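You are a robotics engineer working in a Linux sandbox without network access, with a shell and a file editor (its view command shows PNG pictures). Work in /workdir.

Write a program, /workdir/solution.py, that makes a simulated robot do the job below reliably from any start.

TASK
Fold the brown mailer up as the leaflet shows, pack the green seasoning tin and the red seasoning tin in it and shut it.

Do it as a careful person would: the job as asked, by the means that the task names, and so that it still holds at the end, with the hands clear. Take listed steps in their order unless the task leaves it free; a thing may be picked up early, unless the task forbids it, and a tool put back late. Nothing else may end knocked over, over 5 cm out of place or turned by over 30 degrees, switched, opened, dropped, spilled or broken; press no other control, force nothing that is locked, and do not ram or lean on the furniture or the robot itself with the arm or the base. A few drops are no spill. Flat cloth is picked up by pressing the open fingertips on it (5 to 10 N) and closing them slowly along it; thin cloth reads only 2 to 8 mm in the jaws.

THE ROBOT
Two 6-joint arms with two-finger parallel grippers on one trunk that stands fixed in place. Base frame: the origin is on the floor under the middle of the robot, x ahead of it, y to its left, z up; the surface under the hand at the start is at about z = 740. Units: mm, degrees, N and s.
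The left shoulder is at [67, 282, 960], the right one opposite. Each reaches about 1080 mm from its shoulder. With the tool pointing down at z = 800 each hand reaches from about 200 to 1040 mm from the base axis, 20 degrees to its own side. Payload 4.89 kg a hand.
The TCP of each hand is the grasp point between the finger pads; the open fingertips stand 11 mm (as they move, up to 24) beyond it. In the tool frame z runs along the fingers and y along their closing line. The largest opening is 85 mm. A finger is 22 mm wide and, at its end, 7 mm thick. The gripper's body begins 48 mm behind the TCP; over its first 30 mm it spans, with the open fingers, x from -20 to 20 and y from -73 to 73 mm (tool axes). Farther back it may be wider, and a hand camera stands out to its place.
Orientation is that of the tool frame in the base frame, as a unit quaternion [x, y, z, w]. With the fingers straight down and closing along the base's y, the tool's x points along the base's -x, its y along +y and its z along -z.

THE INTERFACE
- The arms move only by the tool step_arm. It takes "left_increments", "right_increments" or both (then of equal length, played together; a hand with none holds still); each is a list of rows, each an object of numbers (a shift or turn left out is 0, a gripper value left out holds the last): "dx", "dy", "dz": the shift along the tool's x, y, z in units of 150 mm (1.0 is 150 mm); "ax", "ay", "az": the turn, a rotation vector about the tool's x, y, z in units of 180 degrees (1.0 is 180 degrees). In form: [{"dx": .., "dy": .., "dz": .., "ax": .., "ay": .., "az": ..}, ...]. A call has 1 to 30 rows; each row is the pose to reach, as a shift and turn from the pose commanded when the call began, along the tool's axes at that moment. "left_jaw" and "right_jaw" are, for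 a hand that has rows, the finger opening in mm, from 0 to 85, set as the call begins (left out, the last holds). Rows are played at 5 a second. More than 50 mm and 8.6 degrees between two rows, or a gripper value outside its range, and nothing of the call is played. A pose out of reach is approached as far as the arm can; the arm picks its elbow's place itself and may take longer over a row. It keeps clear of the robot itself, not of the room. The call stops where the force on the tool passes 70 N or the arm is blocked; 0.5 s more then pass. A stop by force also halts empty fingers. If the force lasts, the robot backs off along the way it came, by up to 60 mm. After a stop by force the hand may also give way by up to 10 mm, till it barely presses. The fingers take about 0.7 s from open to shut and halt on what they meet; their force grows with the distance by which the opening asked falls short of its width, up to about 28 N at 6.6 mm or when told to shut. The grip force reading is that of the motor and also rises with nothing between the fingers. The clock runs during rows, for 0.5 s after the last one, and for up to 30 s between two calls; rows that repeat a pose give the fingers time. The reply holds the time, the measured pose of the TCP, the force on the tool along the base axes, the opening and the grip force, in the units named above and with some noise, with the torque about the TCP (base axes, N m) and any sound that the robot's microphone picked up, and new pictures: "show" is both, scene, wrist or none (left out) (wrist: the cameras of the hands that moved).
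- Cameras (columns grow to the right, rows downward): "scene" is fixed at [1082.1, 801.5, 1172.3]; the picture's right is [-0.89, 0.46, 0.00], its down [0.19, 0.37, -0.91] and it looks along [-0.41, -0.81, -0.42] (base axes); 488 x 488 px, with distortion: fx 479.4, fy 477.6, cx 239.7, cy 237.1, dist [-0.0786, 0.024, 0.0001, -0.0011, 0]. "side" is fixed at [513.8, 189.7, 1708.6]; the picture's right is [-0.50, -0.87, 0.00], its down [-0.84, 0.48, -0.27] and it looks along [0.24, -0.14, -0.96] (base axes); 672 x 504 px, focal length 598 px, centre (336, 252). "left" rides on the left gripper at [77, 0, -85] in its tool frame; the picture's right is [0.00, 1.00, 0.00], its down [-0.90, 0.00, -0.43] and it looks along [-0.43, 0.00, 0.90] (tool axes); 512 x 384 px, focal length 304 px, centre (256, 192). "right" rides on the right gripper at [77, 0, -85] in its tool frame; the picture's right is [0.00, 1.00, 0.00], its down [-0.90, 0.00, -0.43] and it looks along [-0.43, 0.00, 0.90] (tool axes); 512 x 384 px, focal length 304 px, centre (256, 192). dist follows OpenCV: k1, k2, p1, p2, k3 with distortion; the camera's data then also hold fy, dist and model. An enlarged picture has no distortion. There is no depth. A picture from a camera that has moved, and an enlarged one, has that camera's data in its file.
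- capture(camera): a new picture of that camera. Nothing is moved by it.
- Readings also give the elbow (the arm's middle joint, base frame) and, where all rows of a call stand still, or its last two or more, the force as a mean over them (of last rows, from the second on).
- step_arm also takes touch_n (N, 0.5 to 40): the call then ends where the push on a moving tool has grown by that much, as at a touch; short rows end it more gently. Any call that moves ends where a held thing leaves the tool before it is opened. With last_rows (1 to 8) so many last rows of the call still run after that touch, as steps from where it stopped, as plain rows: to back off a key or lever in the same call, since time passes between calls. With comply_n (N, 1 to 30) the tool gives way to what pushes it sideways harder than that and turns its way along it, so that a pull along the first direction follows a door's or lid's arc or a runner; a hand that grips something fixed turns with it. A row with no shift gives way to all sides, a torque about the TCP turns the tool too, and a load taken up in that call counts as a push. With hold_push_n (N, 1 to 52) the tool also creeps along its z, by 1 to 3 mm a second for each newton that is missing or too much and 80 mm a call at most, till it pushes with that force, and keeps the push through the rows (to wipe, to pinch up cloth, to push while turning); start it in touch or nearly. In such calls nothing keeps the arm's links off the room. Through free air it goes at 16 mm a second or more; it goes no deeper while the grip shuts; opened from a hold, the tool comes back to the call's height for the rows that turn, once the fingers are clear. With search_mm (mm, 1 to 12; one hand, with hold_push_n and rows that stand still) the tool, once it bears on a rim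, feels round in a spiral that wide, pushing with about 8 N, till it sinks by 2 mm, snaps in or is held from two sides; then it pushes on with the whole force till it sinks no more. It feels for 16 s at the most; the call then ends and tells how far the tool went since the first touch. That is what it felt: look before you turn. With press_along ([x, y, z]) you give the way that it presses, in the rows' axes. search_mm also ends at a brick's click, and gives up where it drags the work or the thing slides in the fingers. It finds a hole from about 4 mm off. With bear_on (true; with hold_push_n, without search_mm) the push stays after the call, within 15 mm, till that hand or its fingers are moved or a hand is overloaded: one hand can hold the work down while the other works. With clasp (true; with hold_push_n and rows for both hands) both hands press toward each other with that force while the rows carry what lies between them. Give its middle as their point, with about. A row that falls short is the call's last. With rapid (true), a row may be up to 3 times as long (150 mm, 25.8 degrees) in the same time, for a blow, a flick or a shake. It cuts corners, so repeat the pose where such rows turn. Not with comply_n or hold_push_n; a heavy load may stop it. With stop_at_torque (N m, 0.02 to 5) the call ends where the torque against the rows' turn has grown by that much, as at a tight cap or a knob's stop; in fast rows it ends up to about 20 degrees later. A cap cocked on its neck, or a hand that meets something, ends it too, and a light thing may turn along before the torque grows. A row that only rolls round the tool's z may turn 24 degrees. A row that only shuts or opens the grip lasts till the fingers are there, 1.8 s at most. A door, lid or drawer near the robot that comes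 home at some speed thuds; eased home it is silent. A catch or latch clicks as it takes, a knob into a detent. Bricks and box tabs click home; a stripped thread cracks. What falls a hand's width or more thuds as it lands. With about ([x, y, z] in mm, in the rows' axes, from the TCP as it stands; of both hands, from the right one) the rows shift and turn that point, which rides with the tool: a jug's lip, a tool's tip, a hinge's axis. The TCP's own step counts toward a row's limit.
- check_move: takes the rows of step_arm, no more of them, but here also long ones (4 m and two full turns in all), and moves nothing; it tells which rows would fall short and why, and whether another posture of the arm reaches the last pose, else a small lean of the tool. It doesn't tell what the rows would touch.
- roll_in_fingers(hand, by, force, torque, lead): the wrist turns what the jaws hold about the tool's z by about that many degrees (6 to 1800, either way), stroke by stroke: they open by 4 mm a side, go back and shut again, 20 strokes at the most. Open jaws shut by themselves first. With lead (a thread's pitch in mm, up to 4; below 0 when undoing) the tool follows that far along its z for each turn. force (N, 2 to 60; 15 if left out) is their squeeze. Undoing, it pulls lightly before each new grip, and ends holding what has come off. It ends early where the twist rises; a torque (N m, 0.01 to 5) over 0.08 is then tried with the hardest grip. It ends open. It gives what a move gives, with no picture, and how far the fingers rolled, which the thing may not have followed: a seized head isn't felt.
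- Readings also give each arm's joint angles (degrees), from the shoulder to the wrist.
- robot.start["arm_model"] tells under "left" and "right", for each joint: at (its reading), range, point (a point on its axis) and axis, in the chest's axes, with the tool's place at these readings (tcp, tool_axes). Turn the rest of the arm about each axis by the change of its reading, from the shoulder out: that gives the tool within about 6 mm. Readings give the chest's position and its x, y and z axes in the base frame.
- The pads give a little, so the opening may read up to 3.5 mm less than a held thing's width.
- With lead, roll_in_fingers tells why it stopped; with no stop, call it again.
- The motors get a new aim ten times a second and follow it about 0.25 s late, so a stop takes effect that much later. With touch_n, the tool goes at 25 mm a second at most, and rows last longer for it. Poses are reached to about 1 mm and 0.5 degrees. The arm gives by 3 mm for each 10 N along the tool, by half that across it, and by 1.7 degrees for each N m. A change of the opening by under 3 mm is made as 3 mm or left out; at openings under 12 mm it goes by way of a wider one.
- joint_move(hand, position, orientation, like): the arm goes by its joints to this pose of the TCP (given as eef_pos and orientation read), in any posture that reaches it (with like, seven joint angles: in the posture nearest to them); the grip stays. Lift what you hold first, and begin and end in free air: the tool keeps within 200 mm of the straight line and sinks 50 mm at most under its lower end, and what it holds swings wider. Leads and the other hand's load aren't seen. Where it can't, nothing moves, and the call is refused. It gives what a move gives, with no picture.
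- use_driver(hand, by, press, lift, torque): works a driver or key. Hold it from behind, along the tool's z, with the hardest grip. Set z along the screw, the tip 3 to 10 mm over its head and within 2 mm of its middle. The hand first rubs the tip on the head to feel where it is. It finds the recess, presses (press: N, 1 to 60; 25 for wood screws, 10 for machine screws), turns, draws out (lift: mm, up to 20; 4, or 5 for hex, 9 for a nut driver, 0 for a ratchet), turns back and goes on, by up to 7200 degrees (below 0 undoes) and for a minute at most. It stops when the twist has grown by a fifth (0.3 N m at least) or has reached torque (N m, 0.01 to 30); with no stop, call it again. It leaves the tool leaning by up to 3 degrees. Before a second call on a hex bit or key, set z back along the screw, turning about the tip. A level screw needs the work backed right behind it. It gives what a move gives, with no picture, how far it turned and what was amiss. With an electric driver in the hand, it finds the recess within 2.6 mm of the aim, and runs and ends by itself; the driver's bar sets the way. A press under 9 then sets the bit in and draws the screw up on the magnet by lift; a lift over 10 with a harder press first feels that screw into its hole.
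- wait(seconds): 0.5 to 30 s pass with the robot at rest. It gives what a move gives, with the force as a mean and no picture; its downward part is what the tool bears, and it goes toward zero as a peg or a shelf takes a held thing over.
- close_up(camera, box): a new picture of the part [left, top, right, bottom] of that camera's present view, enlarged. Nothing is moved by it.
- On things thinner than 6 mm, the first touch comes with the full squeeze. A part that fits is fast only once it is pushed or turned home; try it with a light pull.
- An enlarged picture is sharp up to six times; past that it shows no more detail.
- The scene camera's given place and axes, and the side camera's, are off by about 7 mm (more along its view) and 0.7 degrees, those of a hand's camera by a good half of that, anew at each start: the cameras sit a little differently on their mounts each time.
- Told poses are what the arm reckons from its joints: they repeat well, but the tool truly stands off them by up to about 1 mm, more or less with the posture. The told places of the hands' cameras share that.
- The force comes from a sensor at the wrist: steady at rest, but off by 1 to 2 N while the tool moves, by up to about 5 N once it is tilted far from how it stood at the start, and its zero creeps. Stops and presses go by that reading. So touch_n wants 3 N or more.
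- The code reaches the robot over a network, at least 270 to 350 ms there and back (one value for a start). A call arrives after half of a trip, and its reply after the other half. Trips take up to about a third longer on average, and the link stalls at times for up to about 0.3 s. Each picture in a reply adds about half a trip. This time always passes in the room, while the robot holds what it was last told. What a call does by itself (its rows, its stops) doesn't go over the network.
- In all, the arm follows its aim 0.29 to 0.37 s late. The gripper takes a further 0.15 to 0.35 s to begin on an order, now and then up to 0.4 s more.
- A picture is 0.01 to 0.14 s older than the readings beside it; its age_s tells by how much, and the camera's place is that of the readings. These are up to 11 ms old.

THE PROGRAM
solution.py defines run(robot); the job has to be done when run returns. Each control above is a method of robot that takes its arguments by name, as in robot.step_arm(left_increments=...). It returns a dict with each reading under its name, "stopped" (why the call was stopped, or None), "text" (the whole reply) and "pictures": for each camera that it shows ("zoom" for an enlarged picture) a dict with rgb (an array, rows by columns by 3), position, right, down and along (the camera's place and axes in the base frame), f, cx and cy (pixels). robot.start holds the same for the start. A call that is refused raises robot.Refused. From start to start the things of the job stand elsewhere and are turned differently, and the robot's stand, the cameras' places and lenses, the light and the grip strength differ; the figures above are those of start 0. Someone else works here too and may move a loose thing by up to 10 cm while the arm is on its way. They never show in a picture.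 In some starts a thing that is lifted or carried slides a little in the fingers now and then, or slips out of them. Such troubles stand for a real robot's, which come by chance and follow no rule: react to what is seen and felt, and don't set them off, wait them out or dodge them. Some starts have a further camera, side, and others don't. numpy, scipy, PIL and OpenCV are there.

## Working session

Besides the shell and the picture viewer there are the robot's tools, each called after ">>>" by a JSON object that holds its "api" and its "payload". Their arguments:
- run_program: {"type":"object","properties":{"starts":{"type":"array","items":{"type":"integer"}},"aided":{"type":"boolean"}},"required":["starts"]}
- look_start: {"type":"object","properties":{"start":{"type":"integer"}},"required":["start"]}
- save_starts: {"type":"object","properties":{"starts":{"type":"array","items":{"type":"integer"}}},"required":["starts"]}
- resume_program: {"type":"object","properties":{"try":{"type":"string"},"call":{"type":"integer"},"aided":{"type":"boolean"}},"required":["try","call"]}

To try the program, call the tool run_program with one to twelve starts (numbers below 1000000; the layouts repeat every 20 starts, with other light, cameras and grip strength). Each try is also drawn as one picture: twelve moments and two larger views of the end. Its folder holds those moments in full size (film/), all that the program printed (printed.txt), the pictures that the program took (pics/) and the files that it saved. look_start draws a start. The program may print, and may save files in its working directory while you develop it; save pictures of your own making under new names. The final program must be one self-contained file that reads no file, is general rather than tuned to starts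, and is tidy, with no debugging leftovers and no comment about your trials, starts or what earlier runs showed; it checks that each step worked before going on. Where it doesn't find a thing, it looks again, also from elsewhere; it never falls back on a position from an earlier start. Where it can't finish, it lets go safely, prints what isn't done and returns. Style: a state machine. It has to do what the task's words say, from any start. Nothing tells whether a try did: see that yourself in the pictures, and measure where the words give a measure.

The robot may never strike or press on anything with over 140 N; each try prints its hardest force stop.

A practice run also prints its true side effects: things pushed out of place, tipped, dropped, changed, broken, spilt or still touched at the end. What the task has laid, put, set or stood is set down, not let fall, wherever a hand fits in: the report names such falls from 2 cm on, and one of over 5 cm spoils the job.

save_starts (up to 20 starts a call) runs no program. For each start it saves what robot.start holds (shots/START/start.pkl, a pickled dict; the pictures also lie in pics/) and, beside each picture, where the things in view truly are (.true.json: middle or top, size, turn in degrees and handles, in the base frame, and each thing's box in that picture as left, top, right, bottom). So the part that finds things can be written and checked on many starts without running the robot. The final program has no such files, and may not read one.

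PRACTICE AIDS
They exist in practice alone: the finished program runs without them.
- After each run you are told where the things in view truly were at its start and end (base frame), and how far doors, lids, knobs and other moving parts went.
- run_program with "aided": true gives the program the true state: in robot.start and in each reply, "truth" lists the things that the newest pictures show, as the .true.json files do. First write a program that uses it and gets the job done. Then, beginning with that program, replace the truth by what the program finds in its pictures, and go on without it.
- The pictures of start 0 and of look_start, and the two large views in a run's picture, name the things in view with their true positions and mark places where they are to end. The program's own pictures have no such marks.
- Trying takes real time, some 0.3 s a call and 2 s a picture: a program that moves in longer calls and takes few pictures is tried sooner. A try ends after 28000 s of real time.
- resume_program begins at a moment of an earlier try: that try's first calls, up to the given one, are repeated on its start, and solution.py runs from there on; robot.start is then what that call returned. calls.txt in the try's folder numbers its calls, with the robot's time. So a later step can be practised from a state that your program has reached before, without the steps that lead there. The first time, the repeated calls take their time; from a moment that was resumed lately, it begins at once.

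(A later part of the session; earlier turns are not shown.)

```bash
cd /workdir && ls && wc -l src/*.py dev/*.py
```

```text
dev
mk.py
mk.sh
pics
runs
shots
solution.py
src
start0
tmp
tools_montage.py
v.py
   124 src/a_geom.py
   293 src/b_arm.py
    84 src/c_mailer.py
   182 src/d_eyes.py
   217 src/d_fit.py
   167 src/e_ways.py
   217 src/f_plan.py
   103 src/g_look.py
   542 src/h_job.py
    90 dev/a_geom.py
    66 dev/aid.py
    56 dev/b_arm.py
    47 dev/c_mailer.py
    49 dev/col.py
     8 dev/e1.py
    20 dev/e10.py
    17 dev/e11.py
    24 dev/e12.py
    10 dev/e13.py
    16 dev/e14.py
     8 dev/e15.py
     9 dev/e16.py
    17 dev/e17.py
    15 dev/e18.py
     6 dev/e19.py
    32 dev/e2.py
     8 dev/e20.py
     6 dev/e21.py
    11 dev/e22.py
    11 dev/e23.py
    19 dev/e24.py
     7 dev/e25.py
     4 dev/e26.py
     5 dev/e27.py
     3 dev/e28.py
     3 dev/e29.py
    31 dev/e3.py
     5 dev/e30.py
     8 dev/e31.py
     7 dev/e32.py
     5 dev/e33.py
     9 dev/e34.py
     8 dev/e35.py
    10 dev/e36.py
     2 dev/e37.py
     8 dev/e38.py
    10 dev/e39.py
    28 dev/e4.py
     5 dev/e40.py
     5 dev/e41.py
     4 dev/e42.py
     6 dev/e43.py
    11 dev/e44.py
    40 dev/e5.py
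    21 dev/e6.py
    36 dev/e7.py
    14 dev/e8.py
    17 dev/e9.py
    12 dev/exp.py
    72 dev/lib0.py
     5 dev/off.py
   137 dev/p1.py
   138 dev/p2.py
    29 dev/p3.py
    41 dev/p4.py
    33 dev/p5.py
    13 dev/s1.py
    22 dev/trace.py
    23 dev/truth_eyes.py
    70 dev/x_bot.py
  3381 total
```

```bash
cd /workdir && cat src/a_geom.py src/b_arm.py
```

```text
"""Fold a roll-end mailer from its flat blank, pack two tins in it and shut it.

Lengths are in mm, angles in degrees, forces in N, and poses are 4 x 4 matrices.
"""
import itertools

import cv2
import numpy as np
from scipy import ndimage
from scipy.spatial.transform import Rotation

X, Y, Z = np.eye(3)
HANDS = ("left", "right")
SIDES = (1, -1)
TABLE = 740.0


class Trouble(Exception):
    """A step did not work out."""


# ---------------------------------------------------------------- geometry

def vec(*values):
    return np.array(values, float)


def unit(v):
    return np.asarray(v, float) / np.linalg.norm(v)


def sin(degrees):
    return np.sin(np.radians(degrees))


def cos(degrees):
    return np.cos(np.radians(degrees))


def wrap(degrees):
    return (degrees + 180.0) % 360.0 - 180.0


def other(hand):
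    return "right" if hand == "left" else "left"


def shift(*offset):
    """A pose that only shifts."""
    pose = np.eye(4)
    pose[:3, 3] = offset if len(offset) == 3 else offset[0]
    return pose


def turn(axis, degrees, point=(0.0, 0.0, 0.0)):
    """A pose that turns about an axis through a point."""
    x, y, z = unit(axis)
    cross = np.array([[0, -z, y], [z, 0, -x], [-y, x, 0]])
    pose = np.eye(4)
    pose[:3, :3] += sin(degrees) * cross + (1 - cos(degrees)) * cross @ cross
    pose[:3, 3] = np.asarray(point, float) - pose[:3, :3] @ point
    return pose


def lying(spots, height=TABLE):
    """The pose, or poses, of a thing that lies at (x, y, yaw)."""
    spots = np.asarray(spots, float)
    poses = np.zeros(spots.shape[:-1] + (4, 4)) + shift(0, 0, height)
    c, s = cos(spots[..., 2]), sin(spots[..., 2])
    poses[..., 0, 0], poses[..., 0, 1], poses[..., 1, 0], poses[..., 1, 1] = c, -s, s, c
    poses[..., :2, 3] = spots[..., :2]
    return poses


def spot_of(pose):
    return vec(pose[0, 3], pose[1, 3], np.degrees(np.arctan2(pose[1, 0], pose[0, 0])))


def gap(a, b):
    """The distance and the angle between two poses."""
    spin = np.clip((np.trace(a[:3, :3].T @ b[:3, :3]) - 1) / 2, -1, 1)
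    return np.linalg.norm(a[:3, 3] - b[:3, 3]), np.degrees(np.arccos(spin))


def place(pose, points):
    """Points of a frame, seen from outside. With several poses, one set of points for each."""
    origin = pose[..., :3, 3] if pose.ndim == 2 else pose[..., None, :3, 3]
    return np.asarray(points, float) @ np.swapaxes(pose[..., :3, :3], -1, -2) + origin


def inverse(pose):
    return np.linalg.inv(pose)


def between(a, b, step, angle):
    """Poses that lead evenly from a to b (without a), at most step and angle apart."""
    spin = Rotation.from_matrix(a[:3, :3].T @ b[:3, :3]).as_rotvec()
    span = b[:3, 3] - a[:3, 3]
    count = int(np.ceil(max(np.linalg.norm(span) / step, np.degrees(np.linalg.norm(spin)) / angle, 0.5)))
    poses = []
    for part in np.arange(1, count + 1) / count:
        pose = shift(a[:3, 3] + span * part)
        pose[:3, :3] = a[:3, :3] @ Rotation.from_rotvec(spin * part).as_matrix()
        poses.append(pose)
    return poses


def block(pose, low, high):
    """An obstacle: the box between two corners in a frame."""
    low, high = np.asarray(low, float), np.asarray(high, float)
    return inverse(pose @ shift((low + high) / 2)), abs(high - low) / 2


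def distance(points, blocks):
    """How far each point is from the nearest block."""
    nearest = np.full(points.shape[:-1], 1e6, np.float32)
    flat = points.reshape(-1, 3).astype(np.float32)
    for back, half in blocks:
        over = np.abs(flat @ back[:3, :3].T.astype(np.float32) + back[:3, 3].astype(np.float32))
        over = np.maximum(over - half.astype(np.float32), 0)
        nearest = np.minimum(nearest, np.einsum("ij,ij->i", over, over).reshape(nearest.shape))
    return np.sqrt(nearest)


# ---------------------------------------------------------------- arms and hands

TRUNK = block(np.eye(4), (-150, -560, 0), (150, 560, 920))


def tip_reach(opening):
    """How far the fingertips stand beyond the TCP at this opening."""
    return 24.2 - 57.0 * (0.9949 - np.sqrt(1 - (opening / 114.0 - 0.101) ** 2))


def tool(point, along, camera, opening=0.0, x=0.0, y=0.0):
    """The TCP pose that puts the spot (x, y) of the fingertips' plane at a point.

    The fingers run in the direction `along`, and the hand's camera lies on the side of `camera`.
    """
    along = unit(along)
    closing = unit(np.cross(along, camera))
    pose = np.eye(4)
    pose[:3, :3] = np.column_stack([np.cross(closing, along), closing, along])
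    pose[:3, 3] = np.asarray(point, float) - pose[:3, :3] @ vec(x, y, tip_reach(opening))
    return pose


def hand_balls(opening):
    """Balls (x, y, z, radius) that make up a hand, in its tool frame."""
    tip, half = tip_reach(opening), opening / 2
    pairs = [(0, half + 4, tip - 11, 12), (0, half + 7, tip - 30, 13), (0, half + 21, tip - 51, 15),
             (0, half / 2 + 6, tip - 60, 20), (0, 46 + opening / 7, -60, 18), (0, 16, -74, 28),
             (-40, 10, -99, 24), (80, 10, -96, 25)]
    singles = [(52, 0, -108, 16), (0, 0, -120, 45), (0, 0, -165, 45), (0, 0, -205, 45)]
    return np.array([(x, side * y, z, r) for x, y, z, r in pairs for side in (-1, 1)] + singles, float)


class Arm:
    """Kinematics of one arm in its elbow-up posture."""

    LINK_BALLS = [(0, 0.0, 70), (0, 0.25, 55), (0, 0.5, 55), (0, 0.75, 55), (1, 0.0, 70), (2, 0.0, 62), (2, 0.25, 45),
                  (2, 0.5, 45), (2, 0.75, 45), (3, 0.0, 60), (4, 0.0, 60), (4, 1.0, 60)]

    def __init__(self, start, hand):
        model = start["arm_model"][hand]
        points = np.array(model["point"]) + start["chest position"]
        normal = vec(*model["axis"][1])
        self.side = 1.0 if hand == "left" else -1.0
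        self.base = points[0]
        self.limits = np.delete(np.array(model["range"]), 2, axis=0)
        in_plane = points - np.outer((points - self.base) @ normal, normal)
        self.upper = np.linalg.norm(in_plane[3] - in_plane[1])
        self.fore = np.linalg.norm(in_plane[4] - in_plane[3])
        self.offset = (points[6] - self.base) @ normal
        tcp = vec(*model["tcp"]) + start["chest position"]
        along = np.cross(normal, model["axis"][5]) * self.side
        self.length = (tcp - points[5]) @ along
        self.wrist = (tcp - points[5]) @ vec(*model["axis"][5]) * self.side

    def solve(self, poses):
        """Joint angles (n x 6) for TCP poses, and the room left to the arm's limits (about mm)."""
        poses = np.asarray(poses).reshape(-1, 4, 4)
        along, x_axis = poses[:, :3, 2], poses[:, :3, 0]
        centre = poses[:, :3, 3] - self.length * along - self.base
        radius = np.maximum(np.hypot(centre[:, 0], centre[:, 1]), abs(self.offset) + 1e-6)
        heading = np.arctan2(centre[:, 1], centre[:, 0]) - np.arcsin(self.offset / radius)
        out = np.stack([np.cos(heading), np.sin(heading), 0 * heading], 1)
        normal = np.cross(Z, out)
        link = np.cross(along, normal)
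        link /= np.linalg.norm(link, axis=1, keepdims=True) + 1e-9
        wrist = centre - self.wrist * link
        r, h = (wrist * out).sum(1), wrist[:, 2]
        span = np.hypot(r, h)
        bend = np.arccos(np.clip((span ** 2 - self.upper ** 2 - self.fore ** 2) / (2 * self.upper * self.fore), -1, 1))
        lean = np.arctan2(r, h) - np.arctan2(self.fore * np.sin(bend), self.upper + self.fore * np.cos(bend))
        pitch = np.arctan2(link[:, 2], (link * out).sum(1))
        swing = np.arccos(np.clip(-self.side * (along * normal).sum(1), -1, 1))
        roll = self.side * np.arctan2((np.cross(link, x_axis) * along).sum(1), -(link * x_axis).sum(1))
        joints = np.degrees(np.stack([-self.side * heading, lean, bend, lean + bend + pitch, swing, roll], 1))
        slack = np.minimum(joints - self.limits[:, 0], self.limits[:, 1] - joints)
        slack[:, 2] = self.limits[2, 1] - joints[:, 2]
        slack[:, 4] = 75.0 - abs(joints[:, 4] - 90.0)
        near = np.minimum(radius - 260.0, centre[:, 0] - 150.0)
        return joints, np.min([2.5 * slack.min(1), self.upper + self.fore - span, near], axis=0)

    def frames(self, joints):
        """TCP poses (n x 4 x 4) and the ends of the links (n x 6 x 3) for joint angles."""
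        heading, lean, bend, pitch, swing, roll = np.asarray(joints).reshape(-1, 6).T[:, :, None]
        out = cos(heading) * X - self.side * sin(heading) * Y
        normal = np.cross(Z, out)
        elbow = self.upper * (sin(lean) * out + cos(lean) * Z)
        fore = elbow + self.fore * (sin(lean + bend) * out + cos(lean + bend) * Z)
        link = cos(pitch - lean - bend) * out + sin(pitch - lean - bend) * Z
        aside = self.offset * normal
        centre = fore + aside + self.wrist * link
        along = sin(swing) * np.cross(normal, link) - self.side * cos(swing) * normal
        x_axis = self.side * sin(roll) * np.cross(along, link) - cos(roll) * link
        poses = np.zeros((len(out), 4, 4)) + np.eye(4)
        poses[:, :3] = np.stack([x_axis, np.cross(along, x_axis), along, self.base + centre + self.length * along], 2)
        return poses, np.stack([aside, elbow + aside, elbow, fore, fore + aside, centre], 1) + self.base

    def balls(self, joints, hand):
        """Centres (n x k x 3) and radii (k) of the balls of the hand and then of the arm."""
        poses, ends = self.frames(joints)
        links = np.stack([ends[:, k] * (1 - part) + ends[:, k + 1] * part for k, part, _ in self.LINK_BALLS], 1)
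        return np.concatenate([place(poses, hand[:, :3]), links], 1), np.r_[hand[:, 3], [b[2] for b in self.LINK_BALLS]]


def apart(centres, radii, others, their_radii):
    """The clearance between two sets of balls, for each of the first set's n places."""
    squares = (centres ** 2).sum(-1)[..., None] + (others ** 2).sum(-1)[..., None, :]
    squares = squares - 2 * centres @ np.swapaxes(others, -1, -2)
    return (np.sqrt(np.maximum(squares, 0)) - radii[:, None] - their_radii).min((-1, -2))


class Rig:
    """The two hands: their moves, their readings and their cameras."""

    MARGIN = 28.0

    def __init__(self, robot):
        self.robot = robot
        self.readings = dict(robot.start)
        self.arms = {hand: Arm(robot.start, hand) for hand in HANDS}
        self.aim = {hand: self.pose(hand) for hand in HANDS}
        self.resting = {hand: tool((340, 540 * self.arms[hand].side, 1120), -Z, -X, 85) for hand in HANDS}
        self.load = {hand: np.zeros((0, 4)) for hand in HANDS}
        self.random = np.random.default_rng(0)
        self.busy = set()
        self.clicks = 0

    def call(self, control, **arguments):
        try:
            reply = getattr(self.robot, control)(**arguments)
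        except self.robot.Refused as refusal:
            raise Trouble(f"the robot refused a move ({refusal})")
        self.readings.update(reply)
        self.clicks += sum(line.count("click") for line in reply["text"].splitlines() if line.startswith("heard"))
        return reply

    def pose(self, hand):
        pose = shift(self.readings[hand + "_eef_pos"])
        pose[:3, :3] = Rotation.from_quat(self.readings[hand + "_orientation"]).as_matrix()
        return pose

    def force(self, hand):
        return vec(*self.readings[hand + "_contact_force"])

    def opening(self, hand):
        return float(np.clip(self.readings[hand + "_grip_width"], 0, 85))

    def joints(self, hand):
        return np.delete(self.readings[hand + "_joint angles"], 2)

    def balls(self, hand):
        """The balls of an arm as it stands."""
        centres, radii = self.arms[hand].balls(self.joints(hand), hand_balls(self.opening(hand)))
        return centres[0], radii

    def wait(self, seconds):
        self.call("wait", seconds=seconds)

    def move(self, hand, poses, step=40.0, angle=8.0, jaw=None, **options):
        """Lead the TCP through poses. Returns why it stopped short, or None."""
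        rows = []
        for pose in np.asarray(poses).reshape(-1, 4, 4):
            rows += between(rows[-1] if rows else self.aim[hand], pose, step, angle)
        if jaw is not None:
            options[hand + "_jaw"] = float(jaw)
        for _ in range(len(rows) // 30 + 6):
            part, increments = rows[:30], []
            for change in inverse(self.aim[hand]) @ np.array(part):
                amounts = np.r_[change[:3, 3] / 150, Rotation.from_matrix(change[:3, :3]).as_rotvec() / np.pi]
                increments.append(dict(zip(("dx", "dy", "dz", "ax", "ay", "az"), amounts.tolist())))
            reply = self.call("step_arm", **{hand + "_increments": increments}, **options)
            stop = reply["stopped"] or ("out of reach" if "out of reach" in reply["text"] else None)
            self.aim[hand] = self.pose(hand) if stop or "hold_push_n" in options else part[-1]
            if stop and "left the tool" in stop and not len(self.load[hand]):
                rows = rows[int(np.argmin([sum(gap(self.aim[hand], row)) for row in part])):]
                rows = between(self.aim[hand], rows[0], step, angle) + rows[1:]
                continue
            rows = rows[30:]
            if stop or not rows:
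                return stop
        return stop

    def go(self, hand, poses, **options):
        """A move that has to arrive."""
        stop = self.move(hand, poses, **options)
        if stop:
            raise Trouble(f"the {hand} hand was stopped: {stop}")

    def go_by(self, hand, offset, **options):
        self.go(hand, shift(offset) @ self.aim[hand], **options)

    def jaw(self, hand, opening, rows=5):
        self.move(hand, [self.aim[hand]] * rows, jaw=opening)

    def touch(self, hand, depth, force=3.5):
        """Feel downward. Tells whether something was met."""
        return self.move(hand, shift(-depth * Z) @ self.aim[hand], step=1.5, touch_n=force) is not None

    def push(self, hand, poses, force, direction, **options):
        """Lead the TCP through poses while it keeps pushing in a direction."""
        along = (self.aim[hand][:3, :3].T @ direction).tolist()
        return self.move(hand, poses, hold_push_n=force, press_along=along, **options)

    def bear(self, hand, force):
        """Press down, and keep pressing while the other hand works."""
        for _ in range(3):
            self.push(hand, [self.aim[hand]] * 8, force, -Z, bear_on=True)
            if self.force(hand)[2] > 0.7 * force:
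                return
        raise Trouble(f"the {hand} hand finds nothing to press on")

    def unload(self, hand):
        """Take a downward push off, and find out where the freed hand is aimed."""
        for _ in range(6):
            if self.force(hand)[2] < 4:
                break
            self.move(hand, [shift(np.clip(self.force(hand)[2] / 3, 2, 10) * Z) @ self.aim[hand]] * 2)
        self.aim[hand] = self.pose(hand)

    def clearance(self, hand, joints, opening, blocks, others=None):
        """How far the arm keeps from the table, the blocks and the other arm at these joint angles."""
        shape = np.vstack([hand_balls(opening), self.load[hand]])
        centres, radii = self.arms[hand].balls(joints, shape)
        free = np.minimum(distance(centres, blocks), centres[..., 2] - TABLE) - radii
        trunk = distance(centres[:, :len(shape)], [TRUNK]) - shape[:, 3]
        others = self.balls(other(hand)) if others is None else others
        return np.min([free.min(1), trunk.min(1), apart(centres, radii, *others) - 15], axis=0)

    def balls_at(self, hand, poses):
        """The balls of an arm at all of these poses together."""
        centres, radii = self.arms[hand].balls(self.arms[hand].solve(poses)[0], hand_balls(50))
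        return centres.reshape(-1, 3), np.tile(radii, len(centres))

    def rest(self, hand, blocks):
        """Take an arm out of the other one's way, unless it is busy."""
        if hand not in self.busy:
            self.fly(hand, self.resting[hand], blocks)

    def route(self, hand, goal, opening, blocks):
        """The shortest of many ways by two stops that keeps clear: its lack of room, and four sets of joint angles."""
        arm, count = self.arms[hand], 1000
        ends = np.array([self.aim[hand], goal])
        joints, room = arm.solve(ends)
        if room[1] < 0:
            raise Trouble(f"a pose is out of the {hand} arm's reach")
        amount = self.random.uniform(0, 1, (count, 1, 1)) ** 0.7
        amount[0] = 0
        rising = self.random.choice((1.0, 1.0, 0.1), (count, 2, 1))
        aside = self.random.normal(0, 1, (count, 2, 3)) * (170, 170, 50) * (1 - 0.6 * rising)
        away = (self.random.uniform(0, 380, (count, 2, 1)) * Z
                - self.random.uniform(-30, 130, (count, 2, 1)) * ends[:, :3, 2])
        stops = np.tile(ends, (count, 1, 1, 1))
        stops[..., :3, 3] += amount * (aside + rising * away)
        middle, room = arm.solve(stops)
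        ways = np.concatenate([np.tile(joints[0], (count, 1, 1)), middle.reshape(-1, 2, 6),
                               np.tile(joints[1], (count, 1, 1))], 1)
        ways = ways[(room.reshape(-1, 2).min(1) > 5) | (amount.ravel() == 0)]
        ways = ways[np.argsort(np.linalg.norm(np.diff(ways, axis=1)[..., :3], axis=2).sum(1))]
        given = self.clearance(hand, joints, opening, blocks)
        parts = np.linspace(0, 1, 15)[1:, None]
        best = (-np.inf, None)
        for batch in np.array_split(ways, max(1, len(ways) // 16)):
            dense = (batch[:, :-1, None] * (1 - parts) + batch[:, 1:, None] * parts).reshape(-1, 6)
            off = np.linalg.norm(arm.frames(dense)[0][:, None, :3, 3] - ends[:, :3, 3], axis=2)
            wanted = np.minimum(self.MARGIN, (given - 2 + 0.25 * off).min(1))
            spare = (self.clearance(hand, dense, opening, blocks) - wanted).reshape(len(batch), -1).min(1)
            if spare.max() >= 0:
                return 0.0, batch[np.argmax(spare >= 0)]
            best = max(best, (spare.max(), batch[spare.argmax()]), key=lambda entry: entry[0])
        return best

    def transfer(self, hand, goal, blocks, **options):
        """Go to a pose near the work, which the other arm leaves first."""
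        self.rest(other(hand), blocks)
        self.fly(hand, goal, blocks, **options)

    def fly(self, hand, goal, blocks, jaw=None, step=45.0):
        """Go to a pose through free air."""
        if sum(gap(goal, self.aim[hand])) < 2 and jaw is None:
            return
        spare, way = self.route(hand, goal, max(self.opening(hand), jaw or 0), blocks)
        if spare < -15:
            raise Trouble(f"the {hand} hand finds no clear way")
        poses = []
        for a, b in zip(way[:-1], way[1:]):
            count = int(np.ceil(max(abs(b - a)[:3].max() / 4, abs(b - a).max() / 6)))
            poses += list(self.arms[hand].frames(np.linspace(a, b, count + 1))[0][1:])
        self.go(hand, poses[:-1] + [goal, goal], step=step, jaw=jaw)
        if gap(self.pose(hand), goal)[0] > 1.0:
            self.aim[hand] = self.pose(hand)
            self.go(hand, [goal, goal])
```

```bash
cd /workdir && cat src/c_mailer.py src/d_eyes.py
```

```text
# ---------------------------------------------------------------- the things

CARD = 3.0
TIN = vec(54, 94, 18)
BOARD = vec(120, 190, 7)
TABLE_DEPTH = 770.0


def mirrored(half):
    """A symmetric outline from its right half."""
    return half + [(-x, y) for x, y in reversed(half)]


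def rounded(width, length, radius):
    """The outline of a rectangle with round corners."""
    return [(np.sign(cos(a + 45)) * (width / 2 - radius) + radius * cos(a + b),
             np.sign(sin(a + 45)) * (length / 2 - radius) + radius * sin(a + b))
            for a in (0, 90, 180, 270) for b in (0, 30, 60, 90)]


def blank_panels():
    """name: (parent, a point on the crease, the way out from it, outline), as the blank lies flat.

    The mailer's frame has x to the right, y towards the lid and its origin on the table under the floor's middle.
    Side 1 is the right one and side -1 the left one.
    """
    panels = {
        "floor": (None, (0, 0), Y, mirrored([(93.3, -54), (93.3, 54)])),
        "front": ("floor", (0, -54), -Y, mirrored([(0.1, -107), (7, -110), (10, -117), (90, -117), (90, -54)])),
        "back": ("floor", (0, 54), Y, mirrored([(90, 54), (90, 117)])),
        "lid": ("back", (0, 117), Y, mirrored([(82.3, 117), (82.3, 221.5)])),
        "tuck": ("lid", (0, 221.5), Y, mirrored([(77, 221.5), (77, 257.5), (74.3, 267.5), (67, 274.8), (57, 277.5)])),
    }
    ear = [(90, 57), (135, 57), (139.5, 61), (139.5, 98.5), (115, 113), (90, 115)]
    inner = [(163.2, 51.3), (223.5, 48.5), (223.5, 38), (226, 37), (226, 20), (223.5, 19)]
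    wing = [(82.3, 118.5), (94.3, 122), (104.3, 128.3), (114.3, 137), (124.3, 149), (135.4, 162), (135.4, 195),
            (82.3, 213.5)]
    for side in (-1, 1):
        for name, parent, crease, outline in (
                ("front ear", "front", 90, [(x, -y) for x, y in ear]),
                ("back ear", "back", 90, ear),
                ("outer", "floor", 93.3, [(93.3, 55.5), (156.3, 55.5), (156.3, -55.5), (93.3, -55.5)]),
                ("top", ("outer", side), 156.3, [(156.3, 51.3), (163.2, 51.3), (163.2, -51.3), (156.3, -51.3)]),
                ("inner", ("top", side), 163.2, inner + [(x, -y) for x, y in reversed(inner)]),
                ("wing", "lid", 82.3, wing)):
            panels[name, side] = (parent, (side * crease, 0), side * X, [(side * x, y) for x, y in outline])
    return panels


PANELS = blank_panels()


def panel_poses(folds):
    """Where each panel has gone from its flat place, for these fold angles."""
    poses = {}
    for name, (parent, crease, out, _) in PANELS.items():
        fold = turn(np.cross(out, Z), folds.get(name, 0.0), (*crease, CARD / 2))
        poses[name] = poses[parent] @ fold if parent else np.eye(4)
    return poses


def panel_blocks(pose, folds):
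    """The mailer as obstacles."""
    return [block(pose @ panel, (*np.min(PANELS[name][3], 0), 0), (*np.max(PANELS[name][3], 0), CARD))
            for name, panel in panel_poses(folds).items()]


def inland(table, points):
    """How far points lie inside the table's edges.

    The table's frame has its origin at the front right corner, x along the front edge and y towards the wall.
    """
    local = place(inverse(table), points)
    return np.minimum(np.minimum(-local[..., 0], local[..., 1]), TABLE_DEPTH - local[..., 1])


def room_blocks(table, leaflet):
    """The wall, its shelf and the leaflet as obstacles."""
    return [block(table, (-2000, TABLE_DEPTH, -700), (800, TABLE_DEPTH + 300, 1500)),
            block(table, (-2000, TABLE_DEPTH - 260, 530), (100, TABLE_DEPTH, 1000)),
            block(leaflet @ turn(X, -27), (-210, 0, 0), (210, 20, 297)),
            block(leaflet, (-210, 50, 0), (210, 195, 110))]


# ---------------------------------------------------------------- pictures

def framed(mask):
    return np.pad(mask[3:-3, 3:-3], 3)


class Picture:
    """A picture of a hand's camera in log colours, with the robot masked out."""

    def __init__(self, hand, data, tcp, balls):
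        self.hand, self.tcp = hand, tcp
        self.f, self.centre = data["f"], vec(data["cx"], data["cy"])
        self.told = shift(data["position"])
        self.told[:3, :3] = np.column_stack([data["right"], data["down"], data["along"]])
        self.camera = self.told
        self.rgb = data["rgb"].astype(np.float32)
        self.colours = np.log(cv2.GaussianBlur(self.rgb, (0, 0), 0.7) + 4)
        height, width = self.rgb.shape[:2]
        rays = np.dstack([(np.mgrid[:height:4, :width:4][::-1].transpose(1, 2, 0) + 2 - self.centre) / self.f,
                          np.ones((height // 4, width // 4))])
        rays /= np.linalg.norm(rays, axis=2, keepdims=True)
        off = np.full(rays.shape[:2], np.inf)
        for centres, radii in balls:
            centres = place(inverse(self.told), centres)
            seen = np.linalg.norm(centres, axis=1) > radii + 45
            ahead = np.maximum(rays @ centres[seen].T, 0)
            off = np.minimum(off, (np.sqrt((centres[seen] ** 2).sum(1) - ahead ** 2) - radii[seen]).min(2))
        self.off_robot = np.repeat(np.repeat(off, 4, 0), 4, 1)
        self.clear = framed((self.off_robot > 0) & (self.colours.max(2) > np.log(34)))
        self.open = self.clear

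    def balance(self, grey):
        """Take the camera's colour cast out, and find where neither the robot nor its rim is seen."""
        self.colours = self.colours - grey
        dull = (brown(self.colours) < 0) | (self.colours.max(2) < np.log(30))
        robot = ndimage.binary_opening((self.off_robot < 22) & dull, iterations=2) | (self.off_robot < -8)
        self.open = framed(~ndimage.binary_dilation(robot, iterations=5))

    def pixels(self, points, camera=None):
        local = place(inverse(self.camera if camera is None else camera), points)
        return local[..., :2] / np.maximum(local[..., 2:], 1e-3) * self.f + self.centre

    def sample(self, image, pixels):
        """The values of an image at pixels (any shape x 2); zero outside."""
        flat = np.clip(pixels.reshape(-1, 2) - 0.5, -9, 9999).astype(np.float32)
        rows = np.resize(flat, (len(flat) // 1000 + 1, 1000, 2))
        values = cv2.remap(image.astype(np.float32), rows, None, cv2.INTER_LINEAR)
        return values.reshape(-1, *image.shape[2:])[:len(flat)].reshape(pixels.shape[:-1] + image.shape[2:])


def neutral(pictures):
    """The log colour of something grey in these pictures of one camera."""
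    logs = np.vstack([p.colours[p.clear & (p.colours.min(2) > np.log(50))][::7] for p in pictures])
    warmth = logs[:, 0] - logs[:, 2]
    low, high = np.percentile(warmth, (1.5, 5))
    grey = np.median(logs[(warmth >= low) & (warmth <= high)] - logs[(warmth >= low) & (warmth <= high), 1:2], axis=0)
    return grey


class Chart:
    """What some pictures show at one height, seen from above."""

    def __init__(self, pictures, height, middle, reach, cell, table=None):
        self.cell, self.origin = cell, np.asarray(middle[:2], float) - reach
        count = int(2 * reach / cell) + 1
        grid = np.dstack([np.mgrid[:count, :count][::-1].transpose(1, 2, 0) * cell + self.origin,
                          np.full((count, count), height)])
        self.inland = np.full((count, count), np.inf) if table is None else inland(table, grid)
        self.layers = []
        for picture in pictures:
            pixels = picture.pixels(grid)
            seen = (picture.sample(picture.clear, pixels) > 0.99) & (self.inland > 5)
            self.layers.append((picture.sample(picture.colours, pixels), seen))

    def mean(self, feature):
        """A feature of the colours, averaged over the pictures; zero where nothing was seen."""
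        total = sum(feature(colours, seen) * seen for colours, seen in self.layers)
        return (total / np.maximum(sum(seen for _, seen in self.layers), 1)).astype(np.float32)

    def mask(self, outlines, reach):
        """A stencil for some outlines, with their origin in its middle."""
        half = int(reach / self.cell)
        stencil = np.zeros((2 * half + 1, 2 * half + 1), np.uint8)
        for outline in outlines:
            cv2.fillPoly(stencil, [np.round((np.array(outline) / self.cell + half) * 16).astype(np.int32)], 1, shift=4)
        return stencil

    def seek(self, terms, yaws, inset=0.0):
        """The spot at which stencils agree best with their features, and the score there."""
        spot, _ = self.scan(terms, yaws, inset)
        return self.scan(terms, spot[2] + np.arange(-4, 5), inset)

    def scan(self, terms, yaws, inset):
        best = (-np.inf, None)
        for yaw in yaws:
            score = 0
            for feature, stencil in terms:
                middle = (len(stencil) - 1) / 2
                turned = cv2.warpAffine(stencil.astype(np.float32), cv2.getRotationMatrix2D((middle, middle), -yaw, 1),
                                        stencil.shape)
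                score = score + cv2.filter2D(feature, -1, turned, borderType=cv2.BORDER_CONSTANT)
            _, top, _, cell = cv2.minMaxLoc(np.where(self.inland > inset, score, -9))
            if top > best[0]:
                best = (top, vec(*(self.origin + vec(*cell) * self.cell), yaw))
        return best[1], best[0]


def warmth(colours):
    return colours[..., 0] - colours[..., 2]


def brown(colours, seen=None):
    """From -1 for white and grey things to 1 for wood and card."""
    return np.clip((warmth(colours) - 0.33) / 0.1, -1, 1)


def paler(colours, seen):
    """Card is a paler brown than the wood around it."""
    wooden = (seen & (brown(colours) > 0)).astype(np.float32)
    around = cv2.GaussianBlur(warmth(colours) * wooden, (0, 0), 12) / (cv2.GaussianBlur(wooden, (0, 0), 12) + 1e-3)
    return np.clip((around - warmth(colours)) / 0.1, -1, 1) * wooden


def tinted(colour):
    """The feature that tells a tin's rim of this colour."""
    def feature(colours, seen):
        red, green, blue = colours[..., 0], colours[..., 1], colours[..., 2]
        amount = green - np.maximum(red, blue) if colour == "green" else red - 2 * green + blue - 0.05
        return np.clip(amount / 0.15, 0, 1)
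    return feature


def rim(stencil, cells):
    """The band just inside a stencil's edge and the one just outside, each with a sum of one."""
    inside = (ndimage.distance_transform_edt(stencil) <= cells) & (stencil > 0)
    outside = (ndimage.distance_transform_edt(1 - stencil) <= cells) & (stencil == 0)
    return inside / inside.sum(), outside / outside.sum()


def seek_table(chart):
    stencil = chart.mask([[(0, 0), (-2000, 0), (-2000, TABLE_DEPTH), (0, TABLE_DEPTH)]], 960)
    near = np.hypot(*np.mgrid[:len(stencil), :len(stencil)] - len(stencil) // 2) < len(stencil) // 2
    inside, outside = rim(stencil, 50 / chart.cell)
    surely = np.min([np.where(seen, brown(colours), 2) for colours, seen in chart.layers], axis=0)
    terms = [(np.where(surely > 1, 0, surely).astype(np.float32), (inside - outside) * near)]
    return chart.seek(terms, np.arange(-156, -23, 6))


def seek_blank(chart):
    stencil = chart.mask([panel[3] for panel in PANELS.values()], 320)
    inside, outside = rim(stencil, 22 / chart.cell)
    terms = [(chart.mean(paler), inside - outside), (np.minimum(chart.mean(brown), 0), stencil / stencil.sum())]
    return chart.seek(terms, np.arange(0, 360, 5), inset=60)


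def seek_board(chart):
    stencil = chart.mask([rounded(*BOARD[:2], 15)], 150)
    inside, outside = rim(stencil, 12 / chart.cell)
    terms = [(chart.mean(brown), outside - inside)]
    return chart.seek(terms, np.arange(0, 180, 6))


def seek_tin(chart, colour):
    stencil = chart.mask([rounded(*TIN[:2], 9)], 80)
    inside, outside = rim(stencil, 7 / chart.cell)
    label = chart.mask([rounded(34, 74, 2)], 80)
    terms = [(chart.mean(tinted(colour)), inside - 0.5 * outside - 0.7 * label / label.sum())]
    return chart.seek(terms, np.arange(0, 180, 6))


def seek_leaflet(chart, table):
    """The leaflet is where no picture shows the table top, with bare wood before and beside it."""
    top, known = False, False
    for colours, seen in chart.layers:
        parts, _ = ndimage.label(seen & (brown(colours) > 0))
        top = top | ((parts > 0) & (np.bincount(parts.ravel())[parts] * chart.cell ** 2 > 20000))
        known = known | seen
    foot = chart.mask([[(-205, 3), (205, 3), (205, 60), (-205, 60)]], 280)
    around = chart.mask([[(-250, -40), (250, -40), (250, 30), (215, 30), (215, -3), (-215, -3), (-215, 30), (-250, 30)]], 280)
    terms = [(((2.0 * top - 1) * known).astype(np.float32), around / around.sum() - foot / foot.sum())]
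    return chart.seek(terms, spot_of(table)[2] + np.arange(-44, 45, 4), inset=150)
```

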